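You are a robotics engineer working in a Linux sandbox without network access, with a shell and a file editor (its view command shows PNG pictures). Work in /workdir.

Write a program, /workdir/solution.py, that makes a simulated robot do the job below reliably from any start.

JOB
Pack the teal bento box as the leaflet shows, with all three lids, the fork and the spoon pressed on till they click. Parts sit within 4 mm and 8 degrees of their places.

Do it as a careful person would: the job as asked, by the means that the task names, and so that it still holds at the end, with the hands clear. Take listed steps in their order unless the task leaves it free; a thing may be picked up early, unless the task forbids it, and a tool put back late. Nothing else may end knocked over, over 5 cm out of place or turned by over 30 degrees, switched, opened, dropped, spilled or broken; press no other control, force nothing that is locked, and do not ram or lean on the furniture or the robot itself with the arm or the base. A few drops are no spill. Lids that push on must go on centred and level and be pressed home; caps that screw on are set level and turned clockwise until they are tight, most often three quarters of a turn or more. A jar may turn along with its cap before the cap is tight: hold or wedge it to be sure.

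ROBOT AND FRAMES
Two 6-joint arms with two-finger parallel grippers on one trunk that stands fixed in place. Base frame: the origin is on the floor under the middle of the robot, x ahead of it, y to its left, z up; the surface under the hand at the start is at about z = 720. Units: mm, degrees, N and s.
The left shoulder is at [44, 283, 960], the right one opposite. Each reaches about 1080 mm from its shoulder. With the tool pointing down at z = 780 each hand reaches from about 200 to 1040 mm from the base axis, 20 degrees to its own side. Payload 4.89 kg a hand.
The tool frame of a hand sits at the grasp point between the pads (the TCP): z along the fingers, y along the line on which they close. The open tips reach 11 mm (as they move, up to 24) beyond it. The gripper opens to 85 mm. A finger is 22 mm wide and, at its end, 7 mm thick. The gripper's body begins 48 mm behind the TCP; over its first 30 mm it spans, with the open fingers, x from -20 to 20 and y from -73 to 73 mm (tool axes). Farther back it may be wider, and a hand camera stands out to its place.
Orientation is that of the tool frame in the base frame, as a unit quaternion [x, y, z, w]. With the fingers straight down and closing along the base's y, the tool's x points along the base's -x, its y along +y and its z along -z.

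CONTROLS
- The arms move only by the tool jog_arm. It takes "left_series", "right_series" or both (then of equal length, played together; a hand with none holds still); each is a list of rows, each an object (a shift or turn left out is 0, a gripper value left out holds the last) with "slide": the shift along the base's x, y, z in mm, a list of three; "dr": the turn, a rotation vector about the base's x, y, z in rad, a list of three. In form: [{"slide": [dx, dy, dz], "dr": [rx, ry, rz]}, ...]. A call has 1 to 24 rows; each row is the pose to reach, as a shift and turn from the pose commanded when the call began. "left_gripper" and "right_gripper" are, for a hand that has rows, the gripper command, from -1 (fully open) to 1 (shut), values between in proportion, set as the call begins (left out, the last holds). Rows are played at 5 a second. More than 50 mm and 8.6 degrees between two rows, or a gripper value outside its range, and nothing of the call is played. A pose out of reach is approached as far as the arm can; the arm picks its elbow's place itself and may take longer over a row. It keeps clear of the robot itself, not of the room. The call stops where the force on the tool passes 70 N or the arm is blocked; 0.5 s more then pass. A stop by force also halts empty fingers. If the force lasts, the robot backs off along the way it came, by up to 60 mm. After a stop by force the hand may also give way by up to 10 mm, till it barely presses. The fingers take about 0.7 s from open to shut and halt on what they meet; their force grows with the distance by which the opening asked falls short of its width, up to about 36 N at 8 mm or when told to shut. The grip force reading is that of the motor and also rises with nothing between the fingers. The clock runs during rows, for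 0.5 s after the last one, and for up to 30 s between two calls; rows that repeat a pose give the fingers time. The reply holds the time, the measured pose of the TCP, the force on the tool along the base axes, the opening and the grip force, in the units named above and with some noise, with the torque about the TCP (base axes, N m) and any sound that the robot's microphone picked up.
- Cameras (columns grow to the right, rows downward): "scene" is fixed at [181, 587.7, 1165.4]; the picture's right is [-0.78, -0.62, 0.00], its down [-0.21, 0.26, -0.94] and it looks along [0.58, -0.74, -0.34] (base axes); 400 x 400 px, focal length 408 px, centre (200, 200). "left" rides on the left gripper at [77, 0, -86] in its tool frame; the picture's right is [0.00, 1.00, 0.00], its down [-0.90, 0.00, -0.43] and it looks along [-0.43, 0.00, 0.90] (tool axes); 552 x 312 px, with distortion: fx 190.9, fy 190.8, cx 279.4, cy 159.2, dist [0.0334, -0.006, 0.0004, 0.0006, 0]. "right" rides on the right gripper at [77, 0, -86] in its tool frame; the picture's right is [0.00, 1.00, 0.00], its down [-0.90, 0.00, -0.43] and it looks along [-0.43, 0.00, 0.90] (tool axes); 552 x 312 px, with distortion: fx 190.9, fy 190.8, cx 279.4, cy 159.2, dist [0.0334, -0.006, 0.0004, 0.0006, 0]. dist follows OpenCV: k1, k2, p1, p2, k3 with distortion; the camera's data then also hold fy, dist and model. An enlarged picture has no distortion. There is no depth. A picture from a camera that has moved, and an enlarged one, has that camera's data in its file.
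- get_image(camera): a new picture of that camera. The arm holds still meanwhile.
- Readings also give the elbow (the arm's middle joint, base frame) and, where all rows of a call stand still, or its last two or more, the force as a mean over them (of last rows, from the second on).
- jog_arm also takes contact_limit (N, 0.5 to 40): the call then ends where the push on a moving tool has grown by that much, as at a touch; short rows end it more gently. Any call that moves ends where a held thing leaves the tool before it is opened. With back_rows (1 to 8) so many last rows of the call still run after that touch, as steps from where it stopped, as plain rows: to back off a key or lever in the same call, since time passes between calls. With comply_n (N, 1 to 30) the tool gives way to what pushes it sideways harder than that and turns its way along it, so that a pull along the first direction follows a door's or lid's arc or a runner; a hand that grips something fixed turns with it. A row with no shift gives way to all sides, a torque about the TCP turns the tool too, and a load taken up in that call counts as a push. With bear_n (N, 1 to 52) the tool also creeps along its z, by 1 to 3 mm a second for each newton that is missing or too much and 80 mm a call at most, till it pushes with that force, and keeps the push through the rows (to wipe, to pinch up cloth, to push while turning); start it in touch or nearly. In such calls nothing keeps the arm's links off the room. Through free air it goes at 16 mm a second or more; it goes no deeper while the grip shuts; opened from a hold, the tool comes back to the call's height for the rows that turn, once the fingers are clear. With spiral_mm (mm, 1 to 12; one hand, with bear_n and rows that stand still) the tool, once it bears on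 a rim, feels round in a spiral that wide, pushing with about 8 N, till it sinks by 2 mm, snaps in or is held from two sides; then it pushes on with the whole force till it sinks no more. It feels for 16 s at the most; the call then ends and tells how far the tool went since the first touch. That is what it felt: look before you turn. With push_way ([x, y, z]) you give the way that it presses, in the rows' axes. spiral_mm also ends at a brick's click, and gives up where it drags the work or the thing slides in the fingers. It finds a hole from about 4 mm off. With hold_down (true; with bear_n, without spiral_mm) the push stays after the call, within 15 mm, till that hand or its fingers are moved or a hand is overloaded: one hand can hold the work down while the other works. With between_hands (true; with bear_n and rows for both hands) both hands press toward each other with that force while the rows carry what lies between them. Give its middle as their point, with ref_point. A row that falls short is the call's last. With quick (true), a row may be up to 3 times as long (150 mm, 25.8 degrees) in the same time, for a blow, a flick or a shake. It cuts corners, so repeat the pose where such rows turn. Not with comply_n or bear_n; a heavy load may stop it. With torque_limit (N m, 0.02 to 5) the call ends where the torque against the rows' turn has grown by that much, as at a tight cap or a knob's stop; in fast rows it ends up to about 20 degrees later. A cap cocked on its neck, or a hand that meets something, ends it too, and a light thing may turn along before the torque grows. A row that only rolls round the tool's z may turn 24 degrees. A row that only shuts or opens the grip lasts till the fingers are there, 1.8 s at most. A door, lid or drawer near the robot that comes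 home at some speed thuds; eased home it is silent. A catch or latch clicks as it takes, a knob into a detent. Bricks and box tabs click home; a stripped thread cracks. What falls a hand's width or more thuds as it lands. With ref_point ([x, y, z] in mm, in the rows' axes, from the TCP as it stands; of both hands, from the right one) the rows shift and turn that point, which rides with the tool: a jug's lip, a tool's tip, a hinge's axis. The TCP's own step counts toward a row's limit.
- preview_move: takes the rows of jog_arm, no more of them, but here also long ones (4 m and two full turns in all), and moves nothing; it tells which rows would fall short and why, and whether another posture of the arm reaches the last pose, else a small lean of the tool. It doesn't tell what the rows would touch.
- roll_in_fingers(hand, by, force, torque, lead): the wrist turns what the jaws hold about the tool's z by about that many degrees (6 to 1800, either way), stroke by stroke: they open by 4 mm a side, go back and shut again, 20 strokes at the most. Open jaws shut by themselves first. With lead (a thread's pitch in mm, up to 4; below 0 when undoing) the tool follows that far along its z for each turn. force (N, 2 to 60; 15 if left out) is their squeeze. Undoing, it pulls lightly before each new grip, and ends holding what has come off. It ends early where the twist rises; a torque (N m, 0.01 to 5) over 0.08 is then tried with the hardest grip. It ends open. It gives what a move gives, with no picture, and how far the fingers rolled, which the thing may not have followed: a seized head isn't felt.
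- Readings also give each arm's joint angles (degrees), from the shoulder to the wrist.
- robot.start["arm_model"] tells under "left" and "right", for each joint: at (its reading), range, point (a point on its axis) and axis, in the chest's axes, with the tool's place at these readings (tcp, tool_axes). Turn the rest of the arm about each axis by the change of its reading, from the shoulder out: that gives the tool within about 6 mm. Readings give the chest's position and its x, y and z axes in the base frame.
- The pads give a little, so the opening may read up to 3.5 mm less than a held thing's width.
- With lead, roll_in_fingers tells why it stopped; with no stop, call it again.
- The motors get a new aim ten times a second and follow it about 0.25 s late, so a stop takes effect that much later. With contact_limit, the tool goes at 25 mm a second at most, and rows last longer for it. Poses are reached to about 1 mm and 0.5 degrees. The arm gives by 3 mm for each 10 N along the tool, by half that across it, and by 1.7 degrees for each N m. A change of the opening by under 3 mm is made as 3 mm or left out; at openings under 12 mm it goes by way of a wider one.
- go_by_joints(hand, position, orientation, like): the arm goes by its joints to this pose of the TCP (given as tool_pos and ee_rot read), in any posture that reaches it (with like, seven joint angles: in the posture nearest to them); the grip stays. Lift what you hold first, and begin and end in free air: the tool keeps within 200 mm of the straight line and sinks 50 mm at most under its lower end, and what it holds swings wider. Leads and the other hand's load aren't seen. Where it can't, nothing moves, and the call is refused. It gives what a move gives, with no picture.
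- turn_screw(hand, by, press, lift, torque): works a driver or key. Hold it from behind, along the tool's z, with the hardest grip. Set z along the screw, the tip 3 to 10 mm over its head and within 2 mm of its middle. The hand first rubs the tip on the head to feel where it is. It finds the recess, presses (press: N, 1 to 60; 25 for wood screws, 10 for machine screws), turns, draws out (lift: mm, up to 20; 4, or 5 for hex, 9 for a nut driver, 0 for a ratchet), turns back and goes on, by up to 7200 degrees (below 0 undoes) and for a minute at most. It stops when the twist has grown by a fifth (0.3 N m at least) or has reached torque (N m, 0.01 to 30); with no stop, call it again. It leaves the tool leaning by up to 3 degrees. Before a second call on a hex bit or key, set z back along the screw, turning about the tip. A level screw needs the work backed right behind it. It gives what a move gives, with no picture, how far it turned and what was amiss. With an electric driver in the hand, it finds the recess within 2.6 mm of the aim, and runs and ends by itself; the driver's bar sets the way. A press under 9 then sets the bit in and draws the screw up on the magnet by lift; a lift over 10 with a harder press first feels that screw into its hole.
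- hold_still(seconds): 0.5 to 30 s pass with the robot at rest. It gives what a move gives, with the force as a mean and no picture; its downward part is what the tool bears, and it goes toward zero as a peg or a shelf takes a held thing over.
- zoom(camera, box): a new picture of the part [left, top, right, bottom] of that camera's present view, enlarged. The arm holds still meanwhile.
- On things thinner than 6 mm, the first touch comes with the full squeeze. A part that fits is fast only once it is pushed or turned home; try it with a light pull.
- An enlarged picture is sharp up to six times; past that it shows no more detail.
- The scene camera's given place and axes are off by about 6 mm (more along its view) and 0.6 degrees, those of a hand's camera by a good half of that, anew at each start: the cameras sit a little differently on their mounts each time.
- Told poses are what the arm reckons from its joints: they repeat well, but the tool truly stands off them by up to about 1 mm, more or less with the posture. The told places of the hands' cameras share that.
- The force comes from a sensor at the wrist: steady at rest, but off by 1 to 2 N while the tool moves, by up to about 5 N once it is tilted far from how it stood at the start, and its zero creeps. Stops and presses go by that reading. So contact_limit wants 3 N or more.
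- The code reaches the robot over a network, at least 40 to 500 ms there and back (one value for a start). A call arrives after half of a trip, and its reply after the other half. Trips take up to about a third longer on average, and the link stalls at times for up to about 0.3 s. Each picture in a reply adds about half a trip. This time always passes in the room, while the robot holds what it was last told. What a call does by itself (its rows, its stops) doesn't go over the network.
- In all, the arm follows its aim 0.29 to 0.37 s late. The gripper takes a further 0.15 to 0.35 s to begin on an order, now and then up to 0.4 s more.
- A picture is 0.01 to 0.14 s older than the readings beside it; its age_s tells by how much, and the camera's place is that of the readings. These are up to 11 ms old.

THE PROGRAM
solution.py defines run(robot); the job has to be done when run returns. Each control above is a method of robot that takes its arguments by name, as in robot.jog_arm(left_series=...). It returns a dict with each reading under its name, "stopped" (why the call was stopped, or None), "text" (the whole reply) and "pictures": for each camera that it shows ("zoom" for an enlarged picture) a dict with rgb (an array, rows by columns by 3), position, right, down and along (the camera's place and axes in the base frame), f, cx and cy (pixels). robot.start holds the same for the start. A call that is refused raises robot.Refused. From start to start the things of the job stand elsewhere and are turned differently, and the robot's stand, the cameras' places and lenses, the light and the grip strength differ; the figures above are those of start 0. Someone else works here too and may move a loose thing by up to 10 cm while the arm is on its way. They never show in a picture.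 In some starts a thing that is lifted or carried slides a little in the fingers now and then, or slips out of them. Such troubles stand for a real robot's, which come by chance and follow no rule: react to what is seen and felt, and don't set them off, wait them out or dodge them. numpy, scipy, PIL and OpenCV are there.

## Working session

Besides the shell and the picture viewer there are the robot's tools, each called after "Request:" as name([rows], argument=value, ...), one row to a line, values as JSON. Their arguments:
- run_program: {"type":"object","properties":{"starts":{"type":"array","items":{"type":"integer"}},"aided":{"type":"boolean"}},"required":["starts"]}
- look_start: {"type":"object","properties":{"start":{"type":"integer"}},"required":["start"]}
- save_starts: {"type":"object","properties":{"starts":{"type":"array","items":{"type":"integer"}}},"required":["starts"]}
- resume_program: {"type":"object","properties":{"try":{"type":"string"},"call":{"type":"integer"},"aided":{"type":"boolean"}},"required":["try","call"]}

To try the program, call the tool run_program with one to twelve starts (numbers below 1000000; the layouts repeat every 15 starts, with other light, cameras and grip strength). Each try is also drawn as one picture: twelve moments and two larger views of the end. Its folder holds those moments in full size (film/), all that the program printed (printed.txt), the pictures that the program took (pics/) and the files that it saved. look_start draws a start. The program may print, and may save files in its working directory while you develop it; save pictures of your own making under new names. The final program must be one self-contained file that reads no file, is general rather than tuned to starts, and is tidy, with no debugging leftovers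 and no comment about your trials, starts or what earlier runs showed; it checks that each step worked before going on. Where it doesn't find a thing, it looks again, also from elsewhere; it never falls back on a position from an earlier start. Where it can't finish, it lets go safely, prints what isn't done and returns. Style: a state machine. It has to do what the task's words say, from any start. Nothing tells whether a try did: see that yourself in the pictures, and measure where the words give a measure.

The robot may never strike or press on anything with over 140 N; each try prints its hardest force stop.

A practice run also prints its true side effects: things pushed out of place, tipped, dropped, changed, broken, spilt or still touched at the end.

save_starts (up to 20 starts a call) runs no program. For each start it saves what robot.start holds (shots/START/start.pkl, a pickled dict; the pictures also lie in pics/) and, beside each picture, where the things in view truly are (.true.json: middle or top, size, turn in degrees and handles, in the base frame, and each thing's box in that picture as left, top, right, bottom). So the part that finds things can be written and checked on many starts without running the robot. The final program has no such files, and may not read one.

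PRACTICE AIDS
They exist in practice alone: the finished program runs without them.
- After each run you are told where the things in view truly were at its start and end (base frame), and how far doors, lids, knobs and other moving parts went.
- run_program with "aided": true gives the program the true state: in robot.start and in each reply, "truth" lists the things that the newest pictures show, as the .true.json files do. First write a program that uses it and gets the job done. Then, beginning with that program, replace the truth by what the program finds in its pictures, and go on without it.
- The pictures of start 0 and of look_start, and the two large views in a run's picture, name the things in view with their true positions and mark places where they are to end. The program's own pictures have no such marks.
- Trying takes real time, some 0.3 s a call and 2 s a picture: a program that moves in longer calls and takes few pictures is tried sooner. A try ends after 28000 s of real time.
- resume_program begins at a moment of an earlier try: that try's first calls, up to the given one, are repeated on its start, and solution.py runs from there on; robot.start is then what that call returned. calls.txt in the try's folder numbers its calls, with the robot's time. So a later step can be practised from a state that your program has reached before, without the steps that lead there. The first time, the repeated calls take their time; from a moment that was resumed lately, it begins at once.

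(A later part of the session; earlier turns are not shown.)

```bash
cd /workdir; cat src/a_*.py src/b_*.py src/c_*.py
```

```text
"""Packs the teal bento box as its leaflet shows.

The program is a state machine (class Packer). Parts are found by colour and measured by fitting
their outlines in the hand cameras' pictures. Lengths are in mm, angles in degrees.
"""
import math
from copy import copy
from dataclasses import dataclass, replace
from functools import cache
from itertools import islice, product

import cv2
import numpy as np
from scipy.spatial import ConvexHull
from scipy.spatial.distance import cdist
from scipy.spatial.transform import Rotation

# ---------------------------------------------------------------------------------------------
# Poses: 4 x 4 matrices
# ---------------------------------------------------------------------------------------------

UP = np.array([0.0, 0.0, 1.0])


def unit(vectors):
    return vectors / (np.linalg.norm(vectors, axis=-1, keepdims=True) + 1e-12)


def pose_of(position=(0, 0, 0), rotation=np.eye(3)):
    pose = np.eye(4)
    pose[:3, :3], pose[:3, 3] = rotation, position
    return pose


def shift(x=0.0, y=0.0, z=0.0):
    return pose_of((x, y, z))


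def spin(vector):
    """The rotation matrix of a rotation vector in radians."""
    return cv2.Rodrigues(np.array(vector, float))[0]


def turn(axis, degrees):
    return pose_of(rotation=spin(np.eye(3)["xyz".index(axis)] * math.radians(degrees)))


def inverse(pose):
    return pose_of(-pose[:3, :3].T @ pose[:3, 3], pose[:3, :3].T)


def apply(pose, points):
    return np.asarray(points, float) @ pose[:3, :3].T + pose[:3, 3]


def nudged(pose, step):
    """The pose shifted by step[:3] and turned about its own origin by step[3:] (radians)."""
    return pose_of(pose[:3, 3] + step[:3], spin(step[3:6]) @ pose[:3, :3])


def turn_between(start, end):
    return Rotation.from_matrix(end[:3, :3] @ start[:3, :3].T).as_rotvec()


def rows_between(start, end, count):
    step = np.concatenate([end[:3, 3] - start[:3, 3], turn_between(start, end)])
    return [nudged(start, step * number / count) for number in range(1, count + 1)]


def angle_between(a, b):
    return math.degrees(math.acos(np.clip(unit(a) @ unit(b), -1, 1)))


def distance(a, b):
    return float(np.linalg.norm(a[:3, 3] - b[:3, 3]))


def heading(pose):
    return math.degrees(math.atan2(pose[1, 0], pose[0, 0]))


def lean(pose):
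    return angle_between(pose[:3, 2], UP)


def tilt_of(tools):
    """How far tool poses point off straight down."""
    return np.degrees(np.arccos(np.clip(-tools[..., 2, 2], -1, 1)))


def frame_along(position, axis):
    """A pose whose z lies along the axis, reached from upright by the shortest turn."""
    return pose_of(position, spin(unit(np.cross(UP, axis)) * math.radians(angle_between(UP, axis))))


def circle(radius, z, count=48):
    angles = np.linspace(0, 2 * math.pi, count, endpoint=False)
    return np.column_stack([radius * np.cos(angles), radius * np.sin(angles), np.full(count, float(z))])


def turned_body(*profile):
    return np.vstack([circle(radius, z) for radius, z in profile])


def block(xs, ys, zs):
    return np.array([(x, y, z) for x in xs for y in ys for z in zs], float)


def shell(xs, ys, zs, step):
    """Points all over the surface of a block."""
    ticks = [np.linspace(low, high, math.ceil(abs(high - low) / step) + 1) for low, high in (xs, ys, zs)]
    faces = [block(xs, *ticks[1:]), block(ticks[0], ys, ticks[2]), block(*ticks[:2], zs)]
    return np.unique(np.vstack(faces), axis=0)


def rectangle(xs, ys, z):
    return block(xs, ys, (z,))[[0, 1, 3, 2]]


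def skin(bodies, count):
    """About so many points, strewn evenly over the surfaces of convex bodies."""
    corners = np.vstack([body[ConvexHull(body).simplices] for body in bodies])
    areas = np.linalg.norm(np.cross(corners[:, 1] - corners[:, 0], corners[:, 2] - corners[:, 0]), axis=1)
    faces = np.searchsorted(np.cumsum(areas), (np.arange(count) + 0.5) / count * areas.sum())
    return np.einsum("ij,ijk->ik", np.random.default_rng(0).dirichlet((0.5, 0.5, 0.5), count), corners[faces])


def rounded_block(xs, ys, zs, radius):
    """Points on the surface of a block with rounded edges."""
    ways = block((-1, 0, 1), (-1, 0, 1), (-1, 0, 1))
    ways = unit(ways[ways.any(axis=1)])
    core = block(*[(low + radius, high - radius) for low, high in (xs, ys, zs)])
    return (core[:, None] + radius * ways).reshape(-1, 3)


# ---------------------------------------------------------------------------------------------
# The robot's build
# ---------------------------------------------------------------------------------------------

SHOULDER = np.array([60.0, 420.0, 960.0])
ARM_LENGTH, WRIST_OFFSET, WRIST_LINK, TOOL_LENGTH = 817.0, 134.0, 100.0, 241.7
ROLL_LIMIT = 166.0
FULLY_OPEN = 85.0
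DOWN = turn("y", 180)
CAMERA = shift(77, 0, -86) @ turn("z", 90) @ turn("x", -25.5)


def wrist_of(side, positions, axes):
    """The wrist's middle, its link's direction, its sideways direction and the reach to spare."""
    shoulder = SHOULDER * (1, side, 1)
    wrist = positions - TOOL_LENGTH * axes
    x, y, _ = np.moveaxis(wrist - shoulder, -1, 0)
    swing = np.arctan2(y, x) + side * np.arcsin(np.minimum(WRIST_OFFSET / np.hypot(x, y), 1))
    across = side * np.stack([-np.sin(swing), np.cos(swing), 0 * swing], axis=-1)
    link = side * unit(np.cross(axes, across))
    span = np.linalg.norm(wrist - WRIST_LINK * link + WRIST_OFFSET * across - shoulder, axis=-1)
    return wrist, link, across, ARM_LENGTH - span


def spare_reach(side, poses):
    return wrist_of(side, poses[..., :3, 3], poses[..., :3, 2])[3]


def roll_of(side, poses):
    """The angle of the last joint."""
    link = wrist_of(side, poses[..., :3, 3], poses[..., :3, 2])[1]
    back = -poses[..., :3, 0]
    return np.degrees(np.arctan2(np.sum(back * np.cross(link, poses[..., :3, 2]), -1), np.sum(back * link, -1)))


def with_roll(side, position, axis, roll):
    link = wrist_of(side, position, axis)[1]
    x = -link * math.cos(math.radians(roll)) - np.cross(link, axis) * math.sin(math.radians(roll))
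    return pose_of(position, np.column_stack([x, np.cross(axis, x), axis]))


def straight_path(side, start, end, step=40.0):
    """Rows along a straight line; the last joint turns the way that its range allows."""
    rolls = roll_of(side, start), roll_of(side, end)
    length = distance(start, end)
    angle = angle_between(start[:3, 2], end[:3, 2]) + abs(rolls[1] - rolls[0]) + length / 8
    count = max(1, math.ceil(length / step), math.ceil(angle / 8))
    rows = []
    for share in np.arange(1, count + 1) / count:
        mixed = start + share * (end - start)
        rows.append(with_roll(side, mixed[:3, 3], unit(mixed[:3, 2]), rolls[0] + share * (rolls[1] - rolls[0])))
    return rows


def jaw_opening(width):
    """The nearest opening that the jaws set exactly."""
    return min(max(width, 14.0), FULLY_OPEN)


def tip_of(width):
    """How far the fingertips reach beyond the TCP at this opening."""
    return 23.8 - 53.5 * (1 - math.sqrt(1 - ((width / 2 - 5) / 57.15) ** 2))


def pad_face(width):
    """The outline (x, z) of a pad, as it is seen."""
    arc = np.linspace(0, math.pi / 2, 5)
    corner = np.column_stack([6.4 + 4.6 * np.cos(arc), tip_of(width) - 4.6 + 4.6 * np.sin(arc)])
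    half = np.vstack([[11, tip_of(width) - 37.5], corner])
    return np.vstack([half, half[::-1] * (-1, 1)])


def finger_bodies(width):
    """The two pads, then their backings, then the knuckles."""
    tip, inner = tip_of(width), width / 2 + 0.2
    pad = np.array([(x, y, z) for x, z in pad_face(width) for y in (inner, inner + 6.7)])
    backing = block((-7.5, 7.5), (inner + 6.7, inner + 13), (tip - 45, tip - 6.5))
    knuckle = block((-19, 19), (inner, inner + 32), (tip - 65, tip - 40))
    return [body * (1, side, 1) for body in (pad, backing, knuckle) for side in (1, -1)]


@cache
def gripper_balls(width):
    """Balls (x, y, z, radius) that make up the gripper and its camera, in the tool frame."""
    tip, inner = tip_of(width), width / 2 + 0.2
    layers = (inner, inner + 3.3, inner + 6.7)
    pad = np.vstack([block((-11, 11), layers, np.linspace(tip - 37, tip, 10)), block(np.linspace(-8, 8, 6), layers, (tip,))])
    backing = np.vstack([block((-7.5, 7.5), (inner + 13,), np.arange(tip - 42, tip - 7, 4)),
                         block(np.linspace(-7.5, 7.5, 6), (inner + 10, inner + 13), (tip - 6.5,))])
    knuckle = shell((-15, 15), (inner + 4, inner + 28), (tip - 55, tip - 49), 8)
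    groups = [(np.vstack([pad, backing]) * (1, side, 1), 0) for side in (1, -1)]
    groups += [(knuckle * (1, side, 1), 5) for side in (1, -1)]
    groups += [(shell((-12, 12), (-62, 62), (-72, -58), 16), 11), (shell((-49, -40), (-16, 16), (-117, -95), 16), 11),
               (shell((70, 90), (-14, 14), (-112, -95), 15), 12), (block((0,), (0,), range(-220, -120, 19)), 44)]
    return np.vstack([np.insert(points, 3, radius, axis=1) for points, radius in groups])


def robot_balls(side, poses, width):
    """The balls of the gripper and the wrist in the base frame, for each of many tool poses."""
    balls = np.repeat(gripper_balls(round(width, 1))[None], len(poses), axis=0)
    balls[..., :3] = balls[..., :3] @ np.swapaxes(poses[:, :3, :3], 1, 2) + poses[:, None, :3, 3]
    wrist, link, across, _ = wrist_of(side, poses[:, :3, 3], poses[:, :3, 2])
    joints = [wrist + 20 * link] + [wrist - WRIST_LINK * link + out * across for out in (0, 70, 140)]
    return np.concatenate([balls, np.insert(np.stack(joints, axis=1), 3, 58, axis=2)], axis=1)

# ---------------------------------------------------------------------------------------------
# Pictures
# ---------------------------------------------------------------------------------------------

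# Hue from and to, least and greatest saturation.
COLOURS = {
    "teal": (172, 199, 0.30, 1.1), "blue": (203, 228, 0.32, 1.1), "purple": (240, 285, 0.20, 1.1),
    "pink": (322, 349, 0.22, 1.1), "red": (348, 371, 0.30, 1.1), "pepper": (9, 20, 0.33, 1.1),
    "orange": (19, 33, 0.50, 1.1), "yellow": (34, 58, 0.55, 1.1), "tofu": (50, 72, 0.12, 0.42),
    "lime": (68, 93, 0.40, 1.1), "green": (94, 140, 0.28, 1.1), "warm": (-5, 125, 0.17, 1.1),
}


def ramp(value, middle, width):
    return np.clip((value - middle) / width + 0.5, 0, 1)


class View:
    """One picture of a hand's camera, taken with the tool at `position`.

    `mount` corrects the camera: a shift and a turn in its own axes, and its focal length.
    """

    def __init__(self, picture, position, mount, white=np.ones(3)):
        axes = np.column_stack([picture["right"], picture["down"], picture["along"]])
        self.tool = pose_of(position, Rotation.from_matrix(axes).as_matrix() @ CAMERA[:3, :3].T)
        self.told_focal = float(picture["f"])
        self.centre = np.array([picture["cx"], picture["cy"]]) - 0.5
        self.rgb = (np.asarray(picture["rgb"]) / (255.0 * white)).astype(np.float32)
        self.smooth = cv2.GaussianBlur(self.rgb, (0, 0), 0.8)
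        self.hsv = cv2.cvtColor(self.smooth, cv2.COLOR_RGB2HSV)
        self.masks = {}
        self.clear = np.ones(self.rgb.shape[:2], np.float32)
        self.set_mount(mount)

    def set_mount(self, mount):
        self.pose = self.tool @ CAMERA @ nudged(np.eye(4), mount)
        self.eye = self.pose[:3, 3]
        self.focal = self.told_focal * (1 + mount[6])

    def depth(self, points):
        return (points - self.eye) @ self.pose[:3, 2]

    def project(self, points):
        local = (points - self.eye) @ self.pose[:3, :3]
        return local[..., :2] / np.maximum(local[..., 2:], 5.0) * self.focal + self.centre

    def on_level(self, pixels, z):
        flat = (np.atleast_2d(pixels) - self.centre) / self.focal
        rays = np.column_stack([flat, np.ones(len(flat))]) @ self.pose[:3, :3].T
        return self.eye + rays * (z - self.eye[2]) / np.minimum(rays[:, 2:], -1e-3)

    def cover(self, points):
        """The mask of the pixels that a convex body covers."""
        mask = np.zeros(self.rgb.shape[:2], np.uint8)
        cv2.fillConvexPoly(mask, cv2.convexHull(np.round(self.project(points)).astype(np.int32)), 1)
        return mask > 0

    def hide(self, points, margin=0.0):
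        """Marks what a convex body hides, and `margin` mm around it."""
        spread = block(*[(-margin, margin)] * 3)
        self.clear[self.cover((points[:, None] + spread).reshape(-1, 3))] = 0

    def mask(self, *colours):
        """How much, from 0 to 1, each pixel is of one of the colours."""
        hue, saturation, value = np.moveaxis(self.hsv, 2, 0)
        if colours == ("dark",):
            return np.maximum(ramp(-saturation, -0.33, 0.15) * ramp(-value, -0.52, 0.1), ramp(-value, -0.13, 0.04))
        if colours not in self.masks:
            shares = []
            for low, high, least, most in (COLOURS[colour] for colour in colours):
                off = np.abs((hue - (low + high) / 2 + 180) % 360 - 180)
                shares.append(ramp(-off, (low - high) / 2, 3) * ramp(saturation, least, least / 2)
                              * ramp(-saturation, -most, 0.1))
            self.masks[colours] = np.minimum(sum(shares), 1) * ramp(value, 0.1, 0.06)
        return self.masks[colours]

    @staticmethod
    def sample(image, pixels):
        grid = pixels.astype(np.float32).reshape(len(pixels), -1, 2)
        values = cv2.remap(image, grid[..., 0], grid[..., 1], cv2.INTER_LINEAR)
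        return values.reshape(pixels.shape[:-1] + image.shape[2:])


def white_of(rgb):
    """The colour cast of a picture, from its bright and nearly grey pixels."""
    pixels = np.asarray(rgb, float).reshape(-1, 3)
    high, low = pixels.max(axis=1), pixels.min(axis=1)
    grey = pixels[(high - low < 0.28 * high) & (high > 100) & (high < 250)]
    return np.median(grey / grey.mean(axis=1, keepdims=True), axis=0) if len(grey) > 500 else np.ones(3)


# ---------------------------------------------------------------------------------------------
# Fitting outlines
# ---------------------------------------------------------------------------------------------

@dataclass
class Outline:
    """How a thing looks: convex bodies that stand out by colour, and loops drawn on its top.

    The `vague` bodies belong to it too, but have no edges to go by. `shade` is how much a change
    of brightness counts as an edge of a body, beside a change of colour.
    """
    colours: tuple
    bodies: list
    loops: tuple = ()
    vague: tuple = ()
    shade: float = 0.1


def walk(points, pixels, step):
    """Evenly spaced points along a closed convex loop, and their outward normals in the picture."""
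    closed = np.vstack([pixels, pixels[:1]])
    edges = np.diff(closed, axis=0)
    lengths = np.linalg.norm(edges, axis=1) + 1e-9
    ends = np.concatenate([[0], np.cumsum(lengths)])
    along = np.linspace(0, ends[-1], int(np.clip(ends[-1] / step, 8, 300)), endpoint=False)
    index = np.searchsorted(ends, along, side="right") - 1
    share = ((along - ends[index]) / lengths[index])[:, None]
    spots = points[index] * (1 - share) + points[(index + 1) % len(points)] * share
    normals = edges[index][:, ::-1] * (1, -1) / lengths[index, None]
    outward = np.sign(np.sum(normals * (pixels[index] - pixels.mean(axis=0)), axis=1))
    return spots, normals * outward[:, None]


def outline_points(outline, pose, view, with_loops=True):
    """The outline's points in the thing's own frame, their normals, and which are silhouette."""
    hulls = []
    for body in [*outline.bodies, *outline.vague]:
        pixels = view.project(apply(pose, body)).astype(np.float32)
        order = cv2.convexHull(pixels, returnPoints=False)[:, 0]
        hulls.append((body[order], pixels[order]))
    found = []
    for number, (points, pixels) in enumerate(hulls[:len(outline.bodies)]):
        spots, normals = walk(points, pixels, 4.0)
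        free = np.ones(len(spots), bool)
        for _, other in hulls[:number] + hulls[number + 1:]:
            free &= np.array([cv2.pointPolygonTest(other, tuple(pixel), True) < -2
                              for pixel in view.project(apply(pose, spots))], bool)
        found.append((spots[free], normals[free], np.ones(free.sum(), bool)))
    for loop in outline.loops if with_loops else ():
        spots, normals = walk(loop, view.project(apply(pose, loop)), 4.0)
        found.append((spots, normals, np.zeros(len(spots), bool)))
    return [np.concatenate(column) for column in zip(*found)]


def find_edges(outline, pose, view, reach, terrain=None):
    """Seeks the true edge up to `reach` mm beside each outline point that is in plain view."""
    spots, normals, silhouette = outline_points(outline, pose, view, reach < 2.5)
    world = apply(pose, spots)
    pixels, scale = view.project(world), view.focal / np.maximum(view.depth(world), 5.0)
    span = float(np.clip(reach * np.median(scale), 2.0, 60.0))
    offsets = np.arange(-math.ceil(span) - 3, math.ceil(span) + 3.1, 0.5)
    lines = pixels[:, None] + offsets[:, None] * normals[:, None]
    clear = view.sample(view.clear, lines) > 0.99
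    inside = view.sample(view.mask(*outline.colours), lines)
    colour = view.sample(view.smooth, lines)
    colour -= np.where(silhouette, 1 - outline.shade, 0.3)[:, None, None] * colour.mean(axis=2, keepdims=True)
    slope = np.linalg.norm(colour[:, 7:-5] - colour[:, 5:-7], axis=2)
    gate = inside[:, :-12] * (1 - inside[:, 12:] * silhouette[:, None]) * clear[:, :-12] * clear[:, 12:]
    offsets = offsets[6:-6]
    score = np.minimum(slope, 0.02 + 0.2 * slope) * gate * (1 - 0.5 * (offsets / (span + 1)) ** 2)
    best = np.argmax(score, axis=1)
    rows = np.arange(len(best))
    near = np.abs(offsets - offsets[best, None]) <= 1.5
    peak = np.maximum(slope - 0.6 * (slope * near).max(axis=1, keepdims=True), 0) * near + 1e-9 * near
    offset = (peak * offsets).sum(axis=1) / peak.sum(axis=1)
    seen = clear[:, len(clear[0]) // 2 - 6] & clear[:, len(clear[0]) // 2 + 6]
    seen &= view.sample(view.hsv, pixels - 3 * normals)[:, 2] > 0.11
    if terrain is not None:
        seen &= terrain.shows(world, view.eye)
    good = seen & (score[rows, best] > 0.006)
    return {"spots": spots[good], "normals": normals[good], "scale": scale[good], "seen": int(seen.sum()),
            "pixels": (pixels + offset[:, None] * normals)[good], "all": len(spots)}


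def edge_errors(edges, pose, view):
    """How far, in mm, the outline lies outside the edges that were found."""
    gaps = view.project(apply(pose, edges["spots"])) - edges["pixels"]
    return np.sum(gaps * edges["normals"], axis=1) / edges["scale"]


def solve(errors, start, spread, tolerance, prior=None):
    """Robust least squares; `spread` tells how far each value is expected to lie from the prior."""
    values = np.array(start, float)
    prior = np.zeros(len(values)) if prior is None else prior
    for _ in range(3):
        now = errors(values)
        slopes = np.column_stack([(errors(values + 1e-4 * way) - now) / 1e-4 for way in np.eye(len(values))])
        weights = 1 / (1 + (now / tolerance) ** 2) ** 2
        normal = slopes.T @ (slopes * weights[:, None]) + np.diag(1 / spread ** 2)
        values -= np.linalg.solve(normal, slopes.T @ (weights * now) + (values - prior) / spread ** 2)
    return values


@dataclass
class Fit:
    """A fitted pose, the share of its visible outline that lies on edges, and the share that is visible."""
    pose: np.ndarray
    match: float
    shown: float


def fit(outline, pose, views, spread, reach, terrain=None, axes=np.eye(3)):
    """Moves the outline onto the edges in the views, from up to `reach` mm off.

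    `spread` is how far it is expected to move along and about the `axes`, in mm and degrees.
    """
    def moved(step):
        return nudged(pose, np.concatenate([axes @ step[:3], axes @ step[3:]]))

    def errors(step):
        return np.concatenate([edge_errors(edges, moved(step), view) for edges, view in zip(found, views)])

    spread = np.concatenate([spread[:3], np.radians(spread[3:])]) + 1e-6
    values = np.zeros(6)
    for span in [reach, *np.geomspace(reach, 1.2, 2 + round(math.log2(reach)))]:
        found = [find_edges(outline, moved(values), view, span, terrain) for view in views]
        values = solve(errors, values, spread, span / 2)
    tolerance = np.maximum(0.6, 1 / np.concatenate([edges["scale"] for edges in found]))
    seen, count = (sum(edges[key] for edges in found) for key in ("seen", "all"))
    return Fit(moved(values), np.sum(np.abs(errors(values)) < tolerance) / max(seen, 20), seen / count)
```

```bash
cd /workdir; cat src/d_*.py src/e_*.py
```

```text
# ---------------------------------------------------------------------------------------------
# The box and its parts. Each rests on its own z = 0, with its long side along x.
# ---------------------------------------------------------------------------------------------

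TABLE_Z, BOARD_Z = 720.0, 729.0
BOARD = (-205, 125), (-420, 420)
FLOOR, RIM = 4.0, 48.0
SEAT_X, SEAT_Y, SLOT_Y = 37.0, 75.0, 37.0
BOX = Outline(("teal",), [block((-78.8, 78.8), (-113.8, 113.8), (0, RIM))])


def frame_walls(half_x, half_y, thickness, zs):
    return ([block((-half_x, half_x), (side * half_y, side * (half_y - thickness)), zs) for side in (1, -1)]
            + [block((side * half_x, side * (half_x - thickness)), (-half_y, half_y), zs) for side in (1, -1)])


def box_solids():
    ribs = [block((x * 68, x * 76), (y * 31, y * 43), (0, 40)) for x in (1, -1) for y in (1, -1)]
    return [block((-79, 79), (-114, 114), (0, 8))] + frame_walls(79, 114, 3, (0, RIM)) + ribs


def fixtures():
    """What stands fast on the board. The board's frame is that of the box as it is laid out."""
    rests = [block((-176, -84), (y - 5, y + 5), (0, 8)) for y in (-289, -225)]
    racks = [block((x - 9, x + 9), (352, 403), (0, 12)) for x in (-25, 65)]
    return [block((-165, -135), (-5, 85), (0, 23))] + rests + racks


ROUND = tuple(range(0, 360, 5))
ANY_WAY, ACROSS, LENGTHWISE = ROUND[::3], (0, 180), (90, 270)
UPRIGHT, LYING, ON_SIDE, OVERTURNED = np.eye(4), turn("y", 90), turn("x", 90), turn("x", 180)


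@dataclass
class Hold:
    """Where the jaws take a resting thing.

    They meet faces that lie `width` apart and end at height `top`, and reach down to height `low`.
    They stand at one of the `stations` along x, and close along y, turned by one of the `turns`.
    """
    width: float
    low: float
    top: float
    stations: tuple = (0,)
    turns: tuple = ACROSS
    asides: tuple = (0,)


@dataclass
class Rest:
    """A way for a thing to lie: its pose over the origin, and the holds that it then offers."""
    pose: np.ndarray
    holds: list


@dataclass(eq=False)
class Kind:
    """A sort of part. It looks the same after each of its `turns` about z, if `reversible` also overturned.

    A soft one is squeezed by `give` mm only.
    """
    name: str
    outline: Outline
    rests: list
    turns: tuple = (0,)
    solids: list = None
    reversible: bool = False
    give: float = 0.0

    def __post_init__(self):
        self.solids = self.solids or self.outline.bodies
        self.points = np.vstack(self.solids)
        self.middle = (self.points.min(axis=0) + self.points.max(axis=0)) / 2
        self.radius = float(np.linalg.norm(self.points - self.middle, axis=1).max())
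        self.rests = [Rest(self.settled(rest.pose), rest.holds) for rest in self.rests]
        self.shell = shell(*zip(self.points.min(axis=0), self.points.max(axis=0)), 15)
        self.skin = skin(self.solids, 160)
        body = self.outline.bodies[0]
        spots = body[np.linspace(0, len(body) - 1, 24).astype(int)]
        self.filling = np.vstack([share * spots + (1 - share) * body.mean(axis=0) for share in (0.2, 0.4, 0.6, 0.8)])

    def settled(self, pose):
        """A pose turned like the given one, with the middle over the origin and the lowest point at z = 0."""
        x, y, _ = apply(pose, self.middle)
        return shift(-x, -y, -apply(pose, self.points)[:, 2].min()) @ pose

    def turned(self, pose, about):
        """The pose after a turn of the thing about its middle, in its own axes."""
        return pose @ shift(*self.middle) @ about @ shift(*-self.middle)


def spread_out(step, count):
    return (0, *(side * step * number for number in range(1, count + 1) for side in (1, -1)))


def divider():
    rests = [Rest(UPRIGHT, [Hold(3, 19, 36, spread_out(14, 3))]), Rest(ON_SIDE, [Hold(36, 0.6, 3, spread_out(14, 4))])]
    return Kind("divider", Outline(("lime",), [block((-75, 75), (-1.5, 1.5), (0, 36))]), rests, (0, 180), reversible=True)


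def pot(name, colour):
    outline = Outline((colour,), [turned_body((23.6, 21.3), (23.6, 28.3))], [circle(23.6, 28.3), circle(21, 28.3)],
                      [turned_body((21.3, 0), (21.3, 22))])
    rests = [Rest(UPRIGHT, [Hold(47, 16, 28, turns=ANY_WAY)]),
             Rest(LYING, [Hold(47, 13, 34, (10,)), Hold(28.3, 22, 46, turns=LENGTHWISE)]),
             Rest(OVERTURNED, [Hold(42.6, 12, 28, turns=ANY_WAY)])]
    return Kind(name, outline, rests, ROUND, [turned_body((21, 0), (23.5, 21), (23.5, 28.3))])


def pot_lid():
    outline = Outline(("purple",), [turned_body((26.7, 0), (26.8, 9.5))], [circle(26.8, 9.5)])
    flat = [Hold(53.6, 1.5, 9.5, turns=ANY_WAY)]
    rests = [Rest(UPRIGHT, flat), Rest(LYING, [Hold(53.6, 17, 37), Hold(9.5, 36, 53, turns=LENGTHWISE)]),
             Rest(OVERTURNED, flat)]
    return Kind("pot lid", outline, rests, ROUND)


def cup(name, *colours):
    body, food = turned_body((20.3, 0), (24, 25.4)), turned_body((19, 25), (17, 36))
    rests = [Rest(UPRIGHT, [Hold(47.5, 13, 25, turns=ANY_WAY)]),
             Rest(LYING, [Hold(47.5, 13, 34, (3,)), Hold(36, 20, 42, turns=LENGTHWISE)]),
             Rest(OVERTURNED, [Hold(47, 6, 20, turns=ANY_WAY)])]
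    return Kind(name, Outline(colours, [body], vague=[food]), rests, ROUND, [body, food], give=5)


def wrap():
    rests = [Rest(UPRIGHT, [Hold(42, 10, 25, turns=ANY_WAY)]),
             Rest(LYING, [Hold(42, 11, 32, (2,)), Hold(25.5, 18, 41, turns=LENGTHWISE)])]
    return Kind("wrap", Outline(("warm",), [turned_body((20.8, 0), (20.9, 25.5))]), rests, ROUND, reversible=True, give=3)


def pick():
    head, stem = turned_body((6.35, 21.3), (6.35, 32.4), (4.4, 35)), turned_body((0.65, 0), (1.75, 5.6), (1.75, 22))
    lying = [Hold(12.7, 1.2, 9, (11.5, 7.5, 3.5)), Hold(35, 1.2, 9, (0,), LENGTHWISE, (0, 5, -5)), Hold(3.5, 1.2, 8, (-10.5,))]
    rests = [Rest(UPRIGHT, [Hold(12.7, 23, 33, turns=ANY_WAY)]), Rest(LYING, lying),
             Rest(OVERTURNED, [Hold(12.7, 3, 13, turns=ANY_WAY)])]
    return Kind("pick", Outline(("red",), [head, stem]), rests, ROUND)


def big_lid():
    plate = block((-117.8, 117.8), (-82.8, 82.8), (0, 10.8))
    tray = [wall + (0, -TRAY_Y, 0) for wall in frame_walls(64.3, 27.4, 2.7, (11, 16.6))]
    clips = [block((x - 4, x + 4), (y - 10.5, y + 10.5), (11, 25)) for x in (-18, 46) for y in (FORK_Y, SPOON_Y)]
    outline = Outline(("lime",), [plate], [rectangle((-61.7, 61.7), (-TRAY_Y - 24.7, -TRAY_Y + 24.7), 16.6)])
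    return Kind("big lid", outline, [Rest(UPRIGHT, [Hold(12, 15, 34, spread_out(15, 2))])],
                solids=[plate, block((-45, 45), (-6, 6), (11, 35))] + tray + clips)


def ice_pack():
    outline = Outline(("blue",), [rounded_block((-60, 60), (-22.9, 22.9), (0, 17.8), 3.2)])
    rests = [Rest(UPRIGHT, [Hold(46, 7.5, 16, spread_out(15, 2))]), Rest(ON_SIDE, [Hold(18, 24, 44, spread_out(15, 3))])]
    return Kind("ice pack", outline, rests, (0, 180), reversible=True)


def cutlery(name, colour, head):
    handle = rounded_block((-25.5, 63), (-6.45, 6.45), (0, 9.2), 3)
    off_ground = Hold(13, 1.2, 8, (13, 5, 22, -8, 34))
    rests = [Rest(UPRIGHT, [Hold(13, -1.5, 8, (13, 5, 22)), off_ground]),
             Rest(OVERTURNED, [Hold(13, 1.2, 8, (13, -12, 34, 52))])]
    return Kind(name, Outline((colour,), [handle, head]), rests)


TRAY_Y, FORK_Y, SPOON_Y = 49.1, 32.0, 64.0
DIVIDER, POT_LID, WRAP, PICK, BIG_LID, ICE_PACK = divider(), pot_lid(), wrap(), pick(), big_lid(), ice_pack()
PEPPER_POT, TOFU_POT = pot("pepper pot", "pepper"), pot("tofu pot", "tofu")
CARROT_CUP, BROCCOLI_CUP = cup("carrot cup", "yellow", "orange"), cup("broccoli cup", "green")
FORK = cutlery("fork", "orange", np.array([(x, side * y, z) for x, y in ((-25.5, 6.5), (-35, 10.6), (-62.6, 10.6))
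                                           for side in (1, -1) for z in (4, 6.3)]))
SPOON = cutlery("spoon", "pink", np.vstack([circle(1, 9) * (19, 13.1, 1), circle(1, 2) * (10, 7, 1)]) - (44.4, 0, 0))


@dataclass(eq=False)
class Thing:
    """One part, where it was last seen. Of a `vague` one only the spot is known, not how it lies."""
    kind: Kind
    pose: np.ndarray
    vague: bool = False
    packed: bool = False
    clicked: bool = False

    @property
    def middle(self):
        return apply(self.pose, self.kind.middle)

    def bodies(self):
        return [apply(self.pose, solid) for solid in self.kind.solids]


def resting_frame(kind, pose):
    """The rest that is nearest to the thing's pose, and the frame, level or not, in which it rests so."""
    downhill = math.degrees(math.atan2(-pose[2, 1], -pose[2, 0]))
    options = [(rest, pose @ turn("z", about) @ inverse(rest.pose))
               for rest in kind.rests for about in ((downhill,) if kind.turns is ROUND else kind.turns)]
    return max(options, key=lambda option: option[1][2, 2])


# ---------------------------------------------------------------------------------------------
# Planning
# ---------------------------------------------------------------------------------------------

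HOVER = 45.0
TILTS = (0, 8, -8, 16, -16, 24, -24, 32, -32, 40, -40, 48, -48, 56, -56)
AMPLE_ROOM = 14.0
# How much wider than a thing the jaws stand at the least, to take it, to let it go and to pass it on.
TAKING_GAP, LEAVING_GAP, PASSING_GAP = 5.0, 3.5, 16.0


class Prism:
    """The space under a convex body."""

    def __init__(self, body):
        corners = cv2.convexHull(body[:, :2].astype(np.float32))
        corners = cv2.approxPolyDP(corners, 0.2, True)[:, 0].astype(float)
        normals = unit(np.roll(corners, -1, axis=0) - corners)[:, ::-1] * (1, -1)
        self.normals = normals * np.sign(normals[0] @ (corners[0] - corners.mean(axis=0)))
        self.offsets = np.sum(self.normals * corners, axis=1)
        self.low, self.high, self.top = corners.min(axis=0), corners.max(axis=0), body[:, 2].max()

    def near(self, balls, reach):
        """The numbers of the balls that come within `reach` of it from the side, and their distances."""
        x, y, _, radius = balls.T
        reach = reach + radius
        index = np.flatnonzero((x > self.low[0] - reach) & (x < self.high[0] + reach)
                               & (y > self.low[1] - reach) & (y < self.high[1] + reach))
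        return index, (balls[index, :2] @ self.normals.T - self.offsets).max(axis=1) - radius[index]


class Terrain:
    """All that stands on and around the table."""

    def __init__(self, board, box, things):
        self.board = board
        ground = [block((-1500, 1500), (-1500, 1500), (TABLE_Z - BOARD_Z,)), block(*BOARD, (0,))]
        neighbours = [block((-400, 600), (side * 520, side * 1200), (120,)) for side in (1, -1)]
        leaflet = [block((148 + 0.38 * z, 600), (-240, 240), (z + 60,)) for z in range(0, 300, 60)]
        bodies = [apply(board, body) for body in ground + neighbours + leaflet + fixtures()]
        bodies += [apply(box, body) for body in box_solids()] + [body for thing in things for body in thing.bodies()]
        self.prisms = [Prism(body) for body in bodies]

    def room(self, balls, ample=AMPLE_ROOM):
        """How far each ball (x, y, z, radius) is, sideways, from all that reaches up to it."""
        flat = balls.reshape(-1, 4)
        order = np.argsort(flat[:, 2] - flat[:, 3])
        flat = np.asfortranarray(flat[order])
        bottoms, room = flat[:, 2] - flat[:, 3], np.full(len(flat), ample)
        for prism in self.prisms:
            index, gaps = prism.near(flat[:np.searchsorted(bottoms, prism.top + 0.5)], ample)
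            room[order[index]] = np.minimum(room[order[index]], gaps)
        return room.reshape(balls.shape[:-1])

    def lift_for(self, balls, room):
        """How far the balls must rise to pass over all that lies within `room` of them."""
        flat = np.asfortranarray(balls.reshape(-1, 4))
        lift = -np.inf
        for prism in self.prisms:
            index, gaps = prism.near(flat, room)
            close = flat[index[gaps < room]]
            lift = max(lift, np.max(prism.top - close[:, 2] + close[:, 3], initial=-np.inf))
        return lift

    def height(self, points):
        """The height of the highest thing under or over each point."""
        flat = np.asfortranarray(np.insert(points.reshape(-1, 3), 3, 0, axis=1))
        heights = np.full(len(flat), -np.inf)
        for prism in self.prisms:
            index, gaps = prism.near(flat, 0.0)
            heights[index[gaps < 0]] = np.maximum(heights[index[gaps < 0]], prism.top)
        return heights.reshape(points.shape[:-1])

    def shows(self, points, eye):
        """Which points can be seen from the eye."""
        rays = points[:, None] + np.arange(2, 120, 2.0)[:, None] * unit(eye - points)[:, None]
        return self.room(np.insert(rays + 2 * UP, 3, 0, axis=2), 1.0).min(axis=1) > 0.5


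@cache
def jaw_pose(width, low, top, tilt):
    """The tool pose, tilted about y, whose pads reach down to `low` and meet the faces at x = 0."""
    pose = turn("y", tilt) @ DOWN
    pose[2, 3] = low - apply(pose, block((-11, 11), (0,), (tip_of(width),)))[:, 2].min()
    pad = apply(pose, block(np.linspace(-11, 11, 23), (0,), tip_of(width) - np.arange(0, 36)))
    pose[0, 3] = -pad[pad[:, 2] <= top, 0].mean()
    return pose


def tools_for(kind, hold):
    """The tool poses of a hold in the frame that the thing rests in, and what each costs."""
    options = [(shift(station, aside) @ turn("z", about) @ jaw_pose(hold.width, hold.low, hold.top, tilt),
                math.hypot(station - hold.stations[0], aside) / min(kind.radius / 6, 15))
               for station, aside, about, tilt in product(hold.stations, hold.asides, hold.turns, TILTS)]
    return [np.array(column) for column in zip(*options)]


def rate_poses(side, poses, opening, terrain):
    """For each tool pose: what it costs to go down to it with the jaws so open, and the room around them."""
    _, first, back = np.unique(np.round(poses.reshape(-1, 16) + 1e-4, 2) + 0.0, axis=0, return_index=True,
                               return_inverse=True)
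    poses = poses[first]
    reach = np.minimum(spare_reach(side, poses), spare_reach(side, shift(z=HOVER) @ poses))
    roll = np.abs(roll_of(side, poses))
    tilt = tilt_of(poses)
    able = (reach > 5) & (roll < ROLL_LIMIT) & (tilt < 62)
    rooms = np.zeros(len(poses))
    rooms[able] = terrain.room(robot_balls(side, poses[able], jaw_opening(opening))).min(axis=1)
    costs = 18 / np.maximum(rooms + 0.3, 0.3) + (tilt / 22) ** 2 + np.maximum(35 - reach, 0) / 10 + (roll / 170) ** 2
    return np.where(rooms > 0.2, costs, np.inf)[back.ravel()], rooms[back.ravel()]


@dataclass
class Move:
    """One hand's way of taking a thing and bringing it to `place`.

    That is its seat, unless it is `staged` on a free spot or passed to the other hand's `onward` move.
    """
    cost: float
    side: int
    grasp: np.ndarray
    width: float
    room: float
    place: np.ndarray
    staged: bool = False
    onward: "Move" = None


def cheapest(moves):
    return min(filter(None, moves), key=lambda move: move.cost, default=None)


def takings(kind, pose, side, terrain):
    """For each hold of the thing, the moves by which the hand can take it from the pose or leave it there."""
    rest, frame = resting_frame(kind, pose)
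    for rank, hold in enumerate(rest.holds):
        tools, base = tools_for(kind, hold)
        costs, rooms = rate_poses(side, frame @ tools, hold.width + TAKING_GAP, terrain)
        moves = [Move(cost, side, grasp, hold.width, room, pose)
                 for cost, grasp, room in zip(costs + base + 4 * rank, inverse(pose) @ frame @ tools, rooms) if cost < np.inf]
        if moves:
            yield moves


def plan_setting(moves, places, terrain):
    """The best of the moves, all by one hand and one hold, to end at one of the places; or None."""
    tools = np.array(places)[:, None] @ np.array([move.grasp for move in moves])
    costs = rate_poses(moves[0].side, tools.reshape(-1, 4, 4), moves[0].width + LEAVING_GAP, terrain)[0]
    costs = costs.reshape(len(places), -1) + [move.cost for move in moves]
    where, which = np.unravel_index(np.argmin(costs), costs.shape)
    return replace(moves[which], cost=costs.min(), place=places[where]) if costs.min() < np.inf else None


def plan_direct(kind, pose, places, terrain):
    """The best single move of a thing from its pose to one of the places, or None."""
    return cheapest(plan_setting(moves, places, terrain) for side in (1, -1) for moves in takings(kind, pose, side, terrain))


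def hands_clear(first, second):
    """Whether the grippers of two moves keep apart, each also while it is open and drawn back."""
    def balls(move, opening, backs):
        own = gripper_balls(round(jaw_opening(move.width + opening)))[::2]
        return np.vstack([np.column_stack([apply(move.grasp @ shift(z=-back), own[:, :3]), own[:, 3]]) for back in backs])

    for backs in ((0,), (30, 60)):
        for moving, still in ((first, second), (second, first)):
            one, other = balls(moving, PASSING_GAP, backs), balls(still, 0, (0,))
            if np.min(cdist(one[:, :3], other[:, :3]) - one[:, 3:] - other[:, 3]) < 9:
                return False
    return True


def plan_meeting(first, second, terrain):
    """The first move, ending in front of the box with both hands leaning alike toward the thing; or None."""
    down, apart = unit(first.grasp[:3, 2] + second.grasp[:3, 2]), unit(first.grasp[:3, 2] - second.grasp[:3, 2])
    axes = np.array([first.side * np.cross(apart, down), -first.side * apart, -down])
    middle = shift(*-(first.grasp + second.grasp)[:3, 3] / 2)
    options = list(product((0, 60, -60), (70, 100, 130), (0, 15, -15, 30, -30)))
    poses = np.array([shift(terrain.board[0, 3] - 140, y, BOARD_Z + z) @ turn("z", about) @ pose_of(rotation=axes) @ middle
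                      for y, z, about in options])
    costs = sum(rate_poses(move.side, poses @ move.grasp, move.width + PASSING_GAP, terrain)[0] for move in (first, second))
    costs += [z / 30 + abs(about) / 10 for _, z, about in options]
    if costs.min() == np.inf:
        return None
    return replace(first, cost=first.cost + second.cost + costs.min() / 2, place=poses[np.argmin(costs)], onward=second)


def plan_passed(kind, pose, place, terrain):
    """The best move in which one hand takes the thing and the other takes it over and sets it down, or None."""
    moves = []
    for side in (1, -1):
        firsts, seconds = sum(takings(kind, pose, side, terrain), []), sum(takings(kind, place, -side, terrain), [])
        if firsts and seconds:
            cosines = np.array([move.grasp[:3, 2] for move in firsts]) @ np.array([move.grasp[:3, 2] for move in seconds]).T
            costs = np.add.outer([move.cost for move in firsts], [move.cost for move in seconds])
            fitting = np.argwhere((cosines > -0.45) & (cosines < 0.55))
            pairs = ((firsts[one], seconds[other]) for one, other in fitting[np.argsort(costs[tuple(fitting.T)])[:5000]])
            moves += [plan_meeting(*pair, terrain) for pair in islice((pair for pair in pairs if hands_clear(*pair)), 4)]
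    return cheapest(moves)


def plan_press(point, side, terrain):
    """The best tool pose for pressing down on the point with the shut fingers' tips, or None."""
    poses = np.array([shift(*point) @ turn("z", about) @ jaw_pose(0, 0, 0.2, tilt)
                      for about in ROUND[::3] for tilt in TILTS[:9]])
    costs = rate_poses(side, shift(z=1) @ poses, 0, terrain)[0]
    return poses[np.argmin(costs)] if np.isfinite(costs.min()) else None


def staging_places(kind, pose, terrain):
    """Poses on free spots of the board in which the thing lies as it does in the given pose."""
    lopsided = kind.turns is not ROUND or 10 < lean(pose) < 170
    rests = [turn("z", about) @ kind.settled(pose) for about in (range(0, 360, 45) if lopsided else (0,))]
    (front, back), (right, left) = BOARD
    edge = min(kind.radius + 10, 65)
    grid = apply(terrain.board, block(np.arange(front + edge, back - edge, 12), np.arange(right + edge, left - edge, 12), (0,)))
    places = []
    for rest in rests:
        footprint = np.unique((apply(rest, kind.shell) * (1, 1, 0)).round(1), axis=0)
        room = terrain.room(np.insert(grid[:, None] + footprint + 10 * UP, 3, 8, axis=2), 30.0).min(axis=1)
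        for _ in range(3 if lopsided else 6):
            if room.max() > 0:
                spot = grid[np.argmax(room - 0.005 * np.abs(grid[:, 1]))]
                places.append(shift(*spot) @ rest)
                room[np.linalg.norm(grid - spot, axis=1) < 90] = 0
    return places


def alike(kind, places):
    return [place @ turn("z", about) for place in places for about in kind.turns]


def plan_aside(kind, pose, terrain):
    """The best move of a thing to any free spot, where it lies much as it does now; or None."""
    spots = staging_places(kind, resting_frame(kind, pose)[0].pose, terrain)
    move = cheapest(plan_direct(kind, pose, alike(kind, [spot]), terrain) for spot in spots[::1 + len(spots) // 9])
    return move and replace(move, staged=True)


def plan_move(kind, pose, place, terrain):
    """The best next move toward the place: straight there, by way of a free spot, or from hand to hand."""
    moves = [plan_direct(kind, pose, alike(kind, [place]), terrain)]
    if moves[0] and moves[0].cost < 15:
        return moves[0]
    spots = [] if kind is DIVIDER else staging_places(kind, LYING if kind is PICK else UPRIGHT, terrain)
    onward = [(plan_direct(kind, spot, alike(kind, [place]), terrain), spot) for spot in spots]
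    onward = sorted((pair for pair in onward if pair[0]), key=lambda pair: pair[0].cost)[:10]
    for second, spot in onward:
        first = plan_direct(kind, pose, alike(kind, [spot]), terrain)
        if first:
            costs = sorted([first.cost, second.cost])
            moves.append(replace(first, cost=costs[1] + 0.2 * costs[0] + 4, staged=True))
    if not any(moves):
        moves = [plan_passed(kind, pose, place, terrain)]
        for _, spot in onward[:2]:
            first = plan_passed(kind, pose, spot, terrain)
            moves.append(first and replace(first, cost=first.cost + 4, onward=replace(first.onward, staged=True)))
    return cheapest(moves)
```

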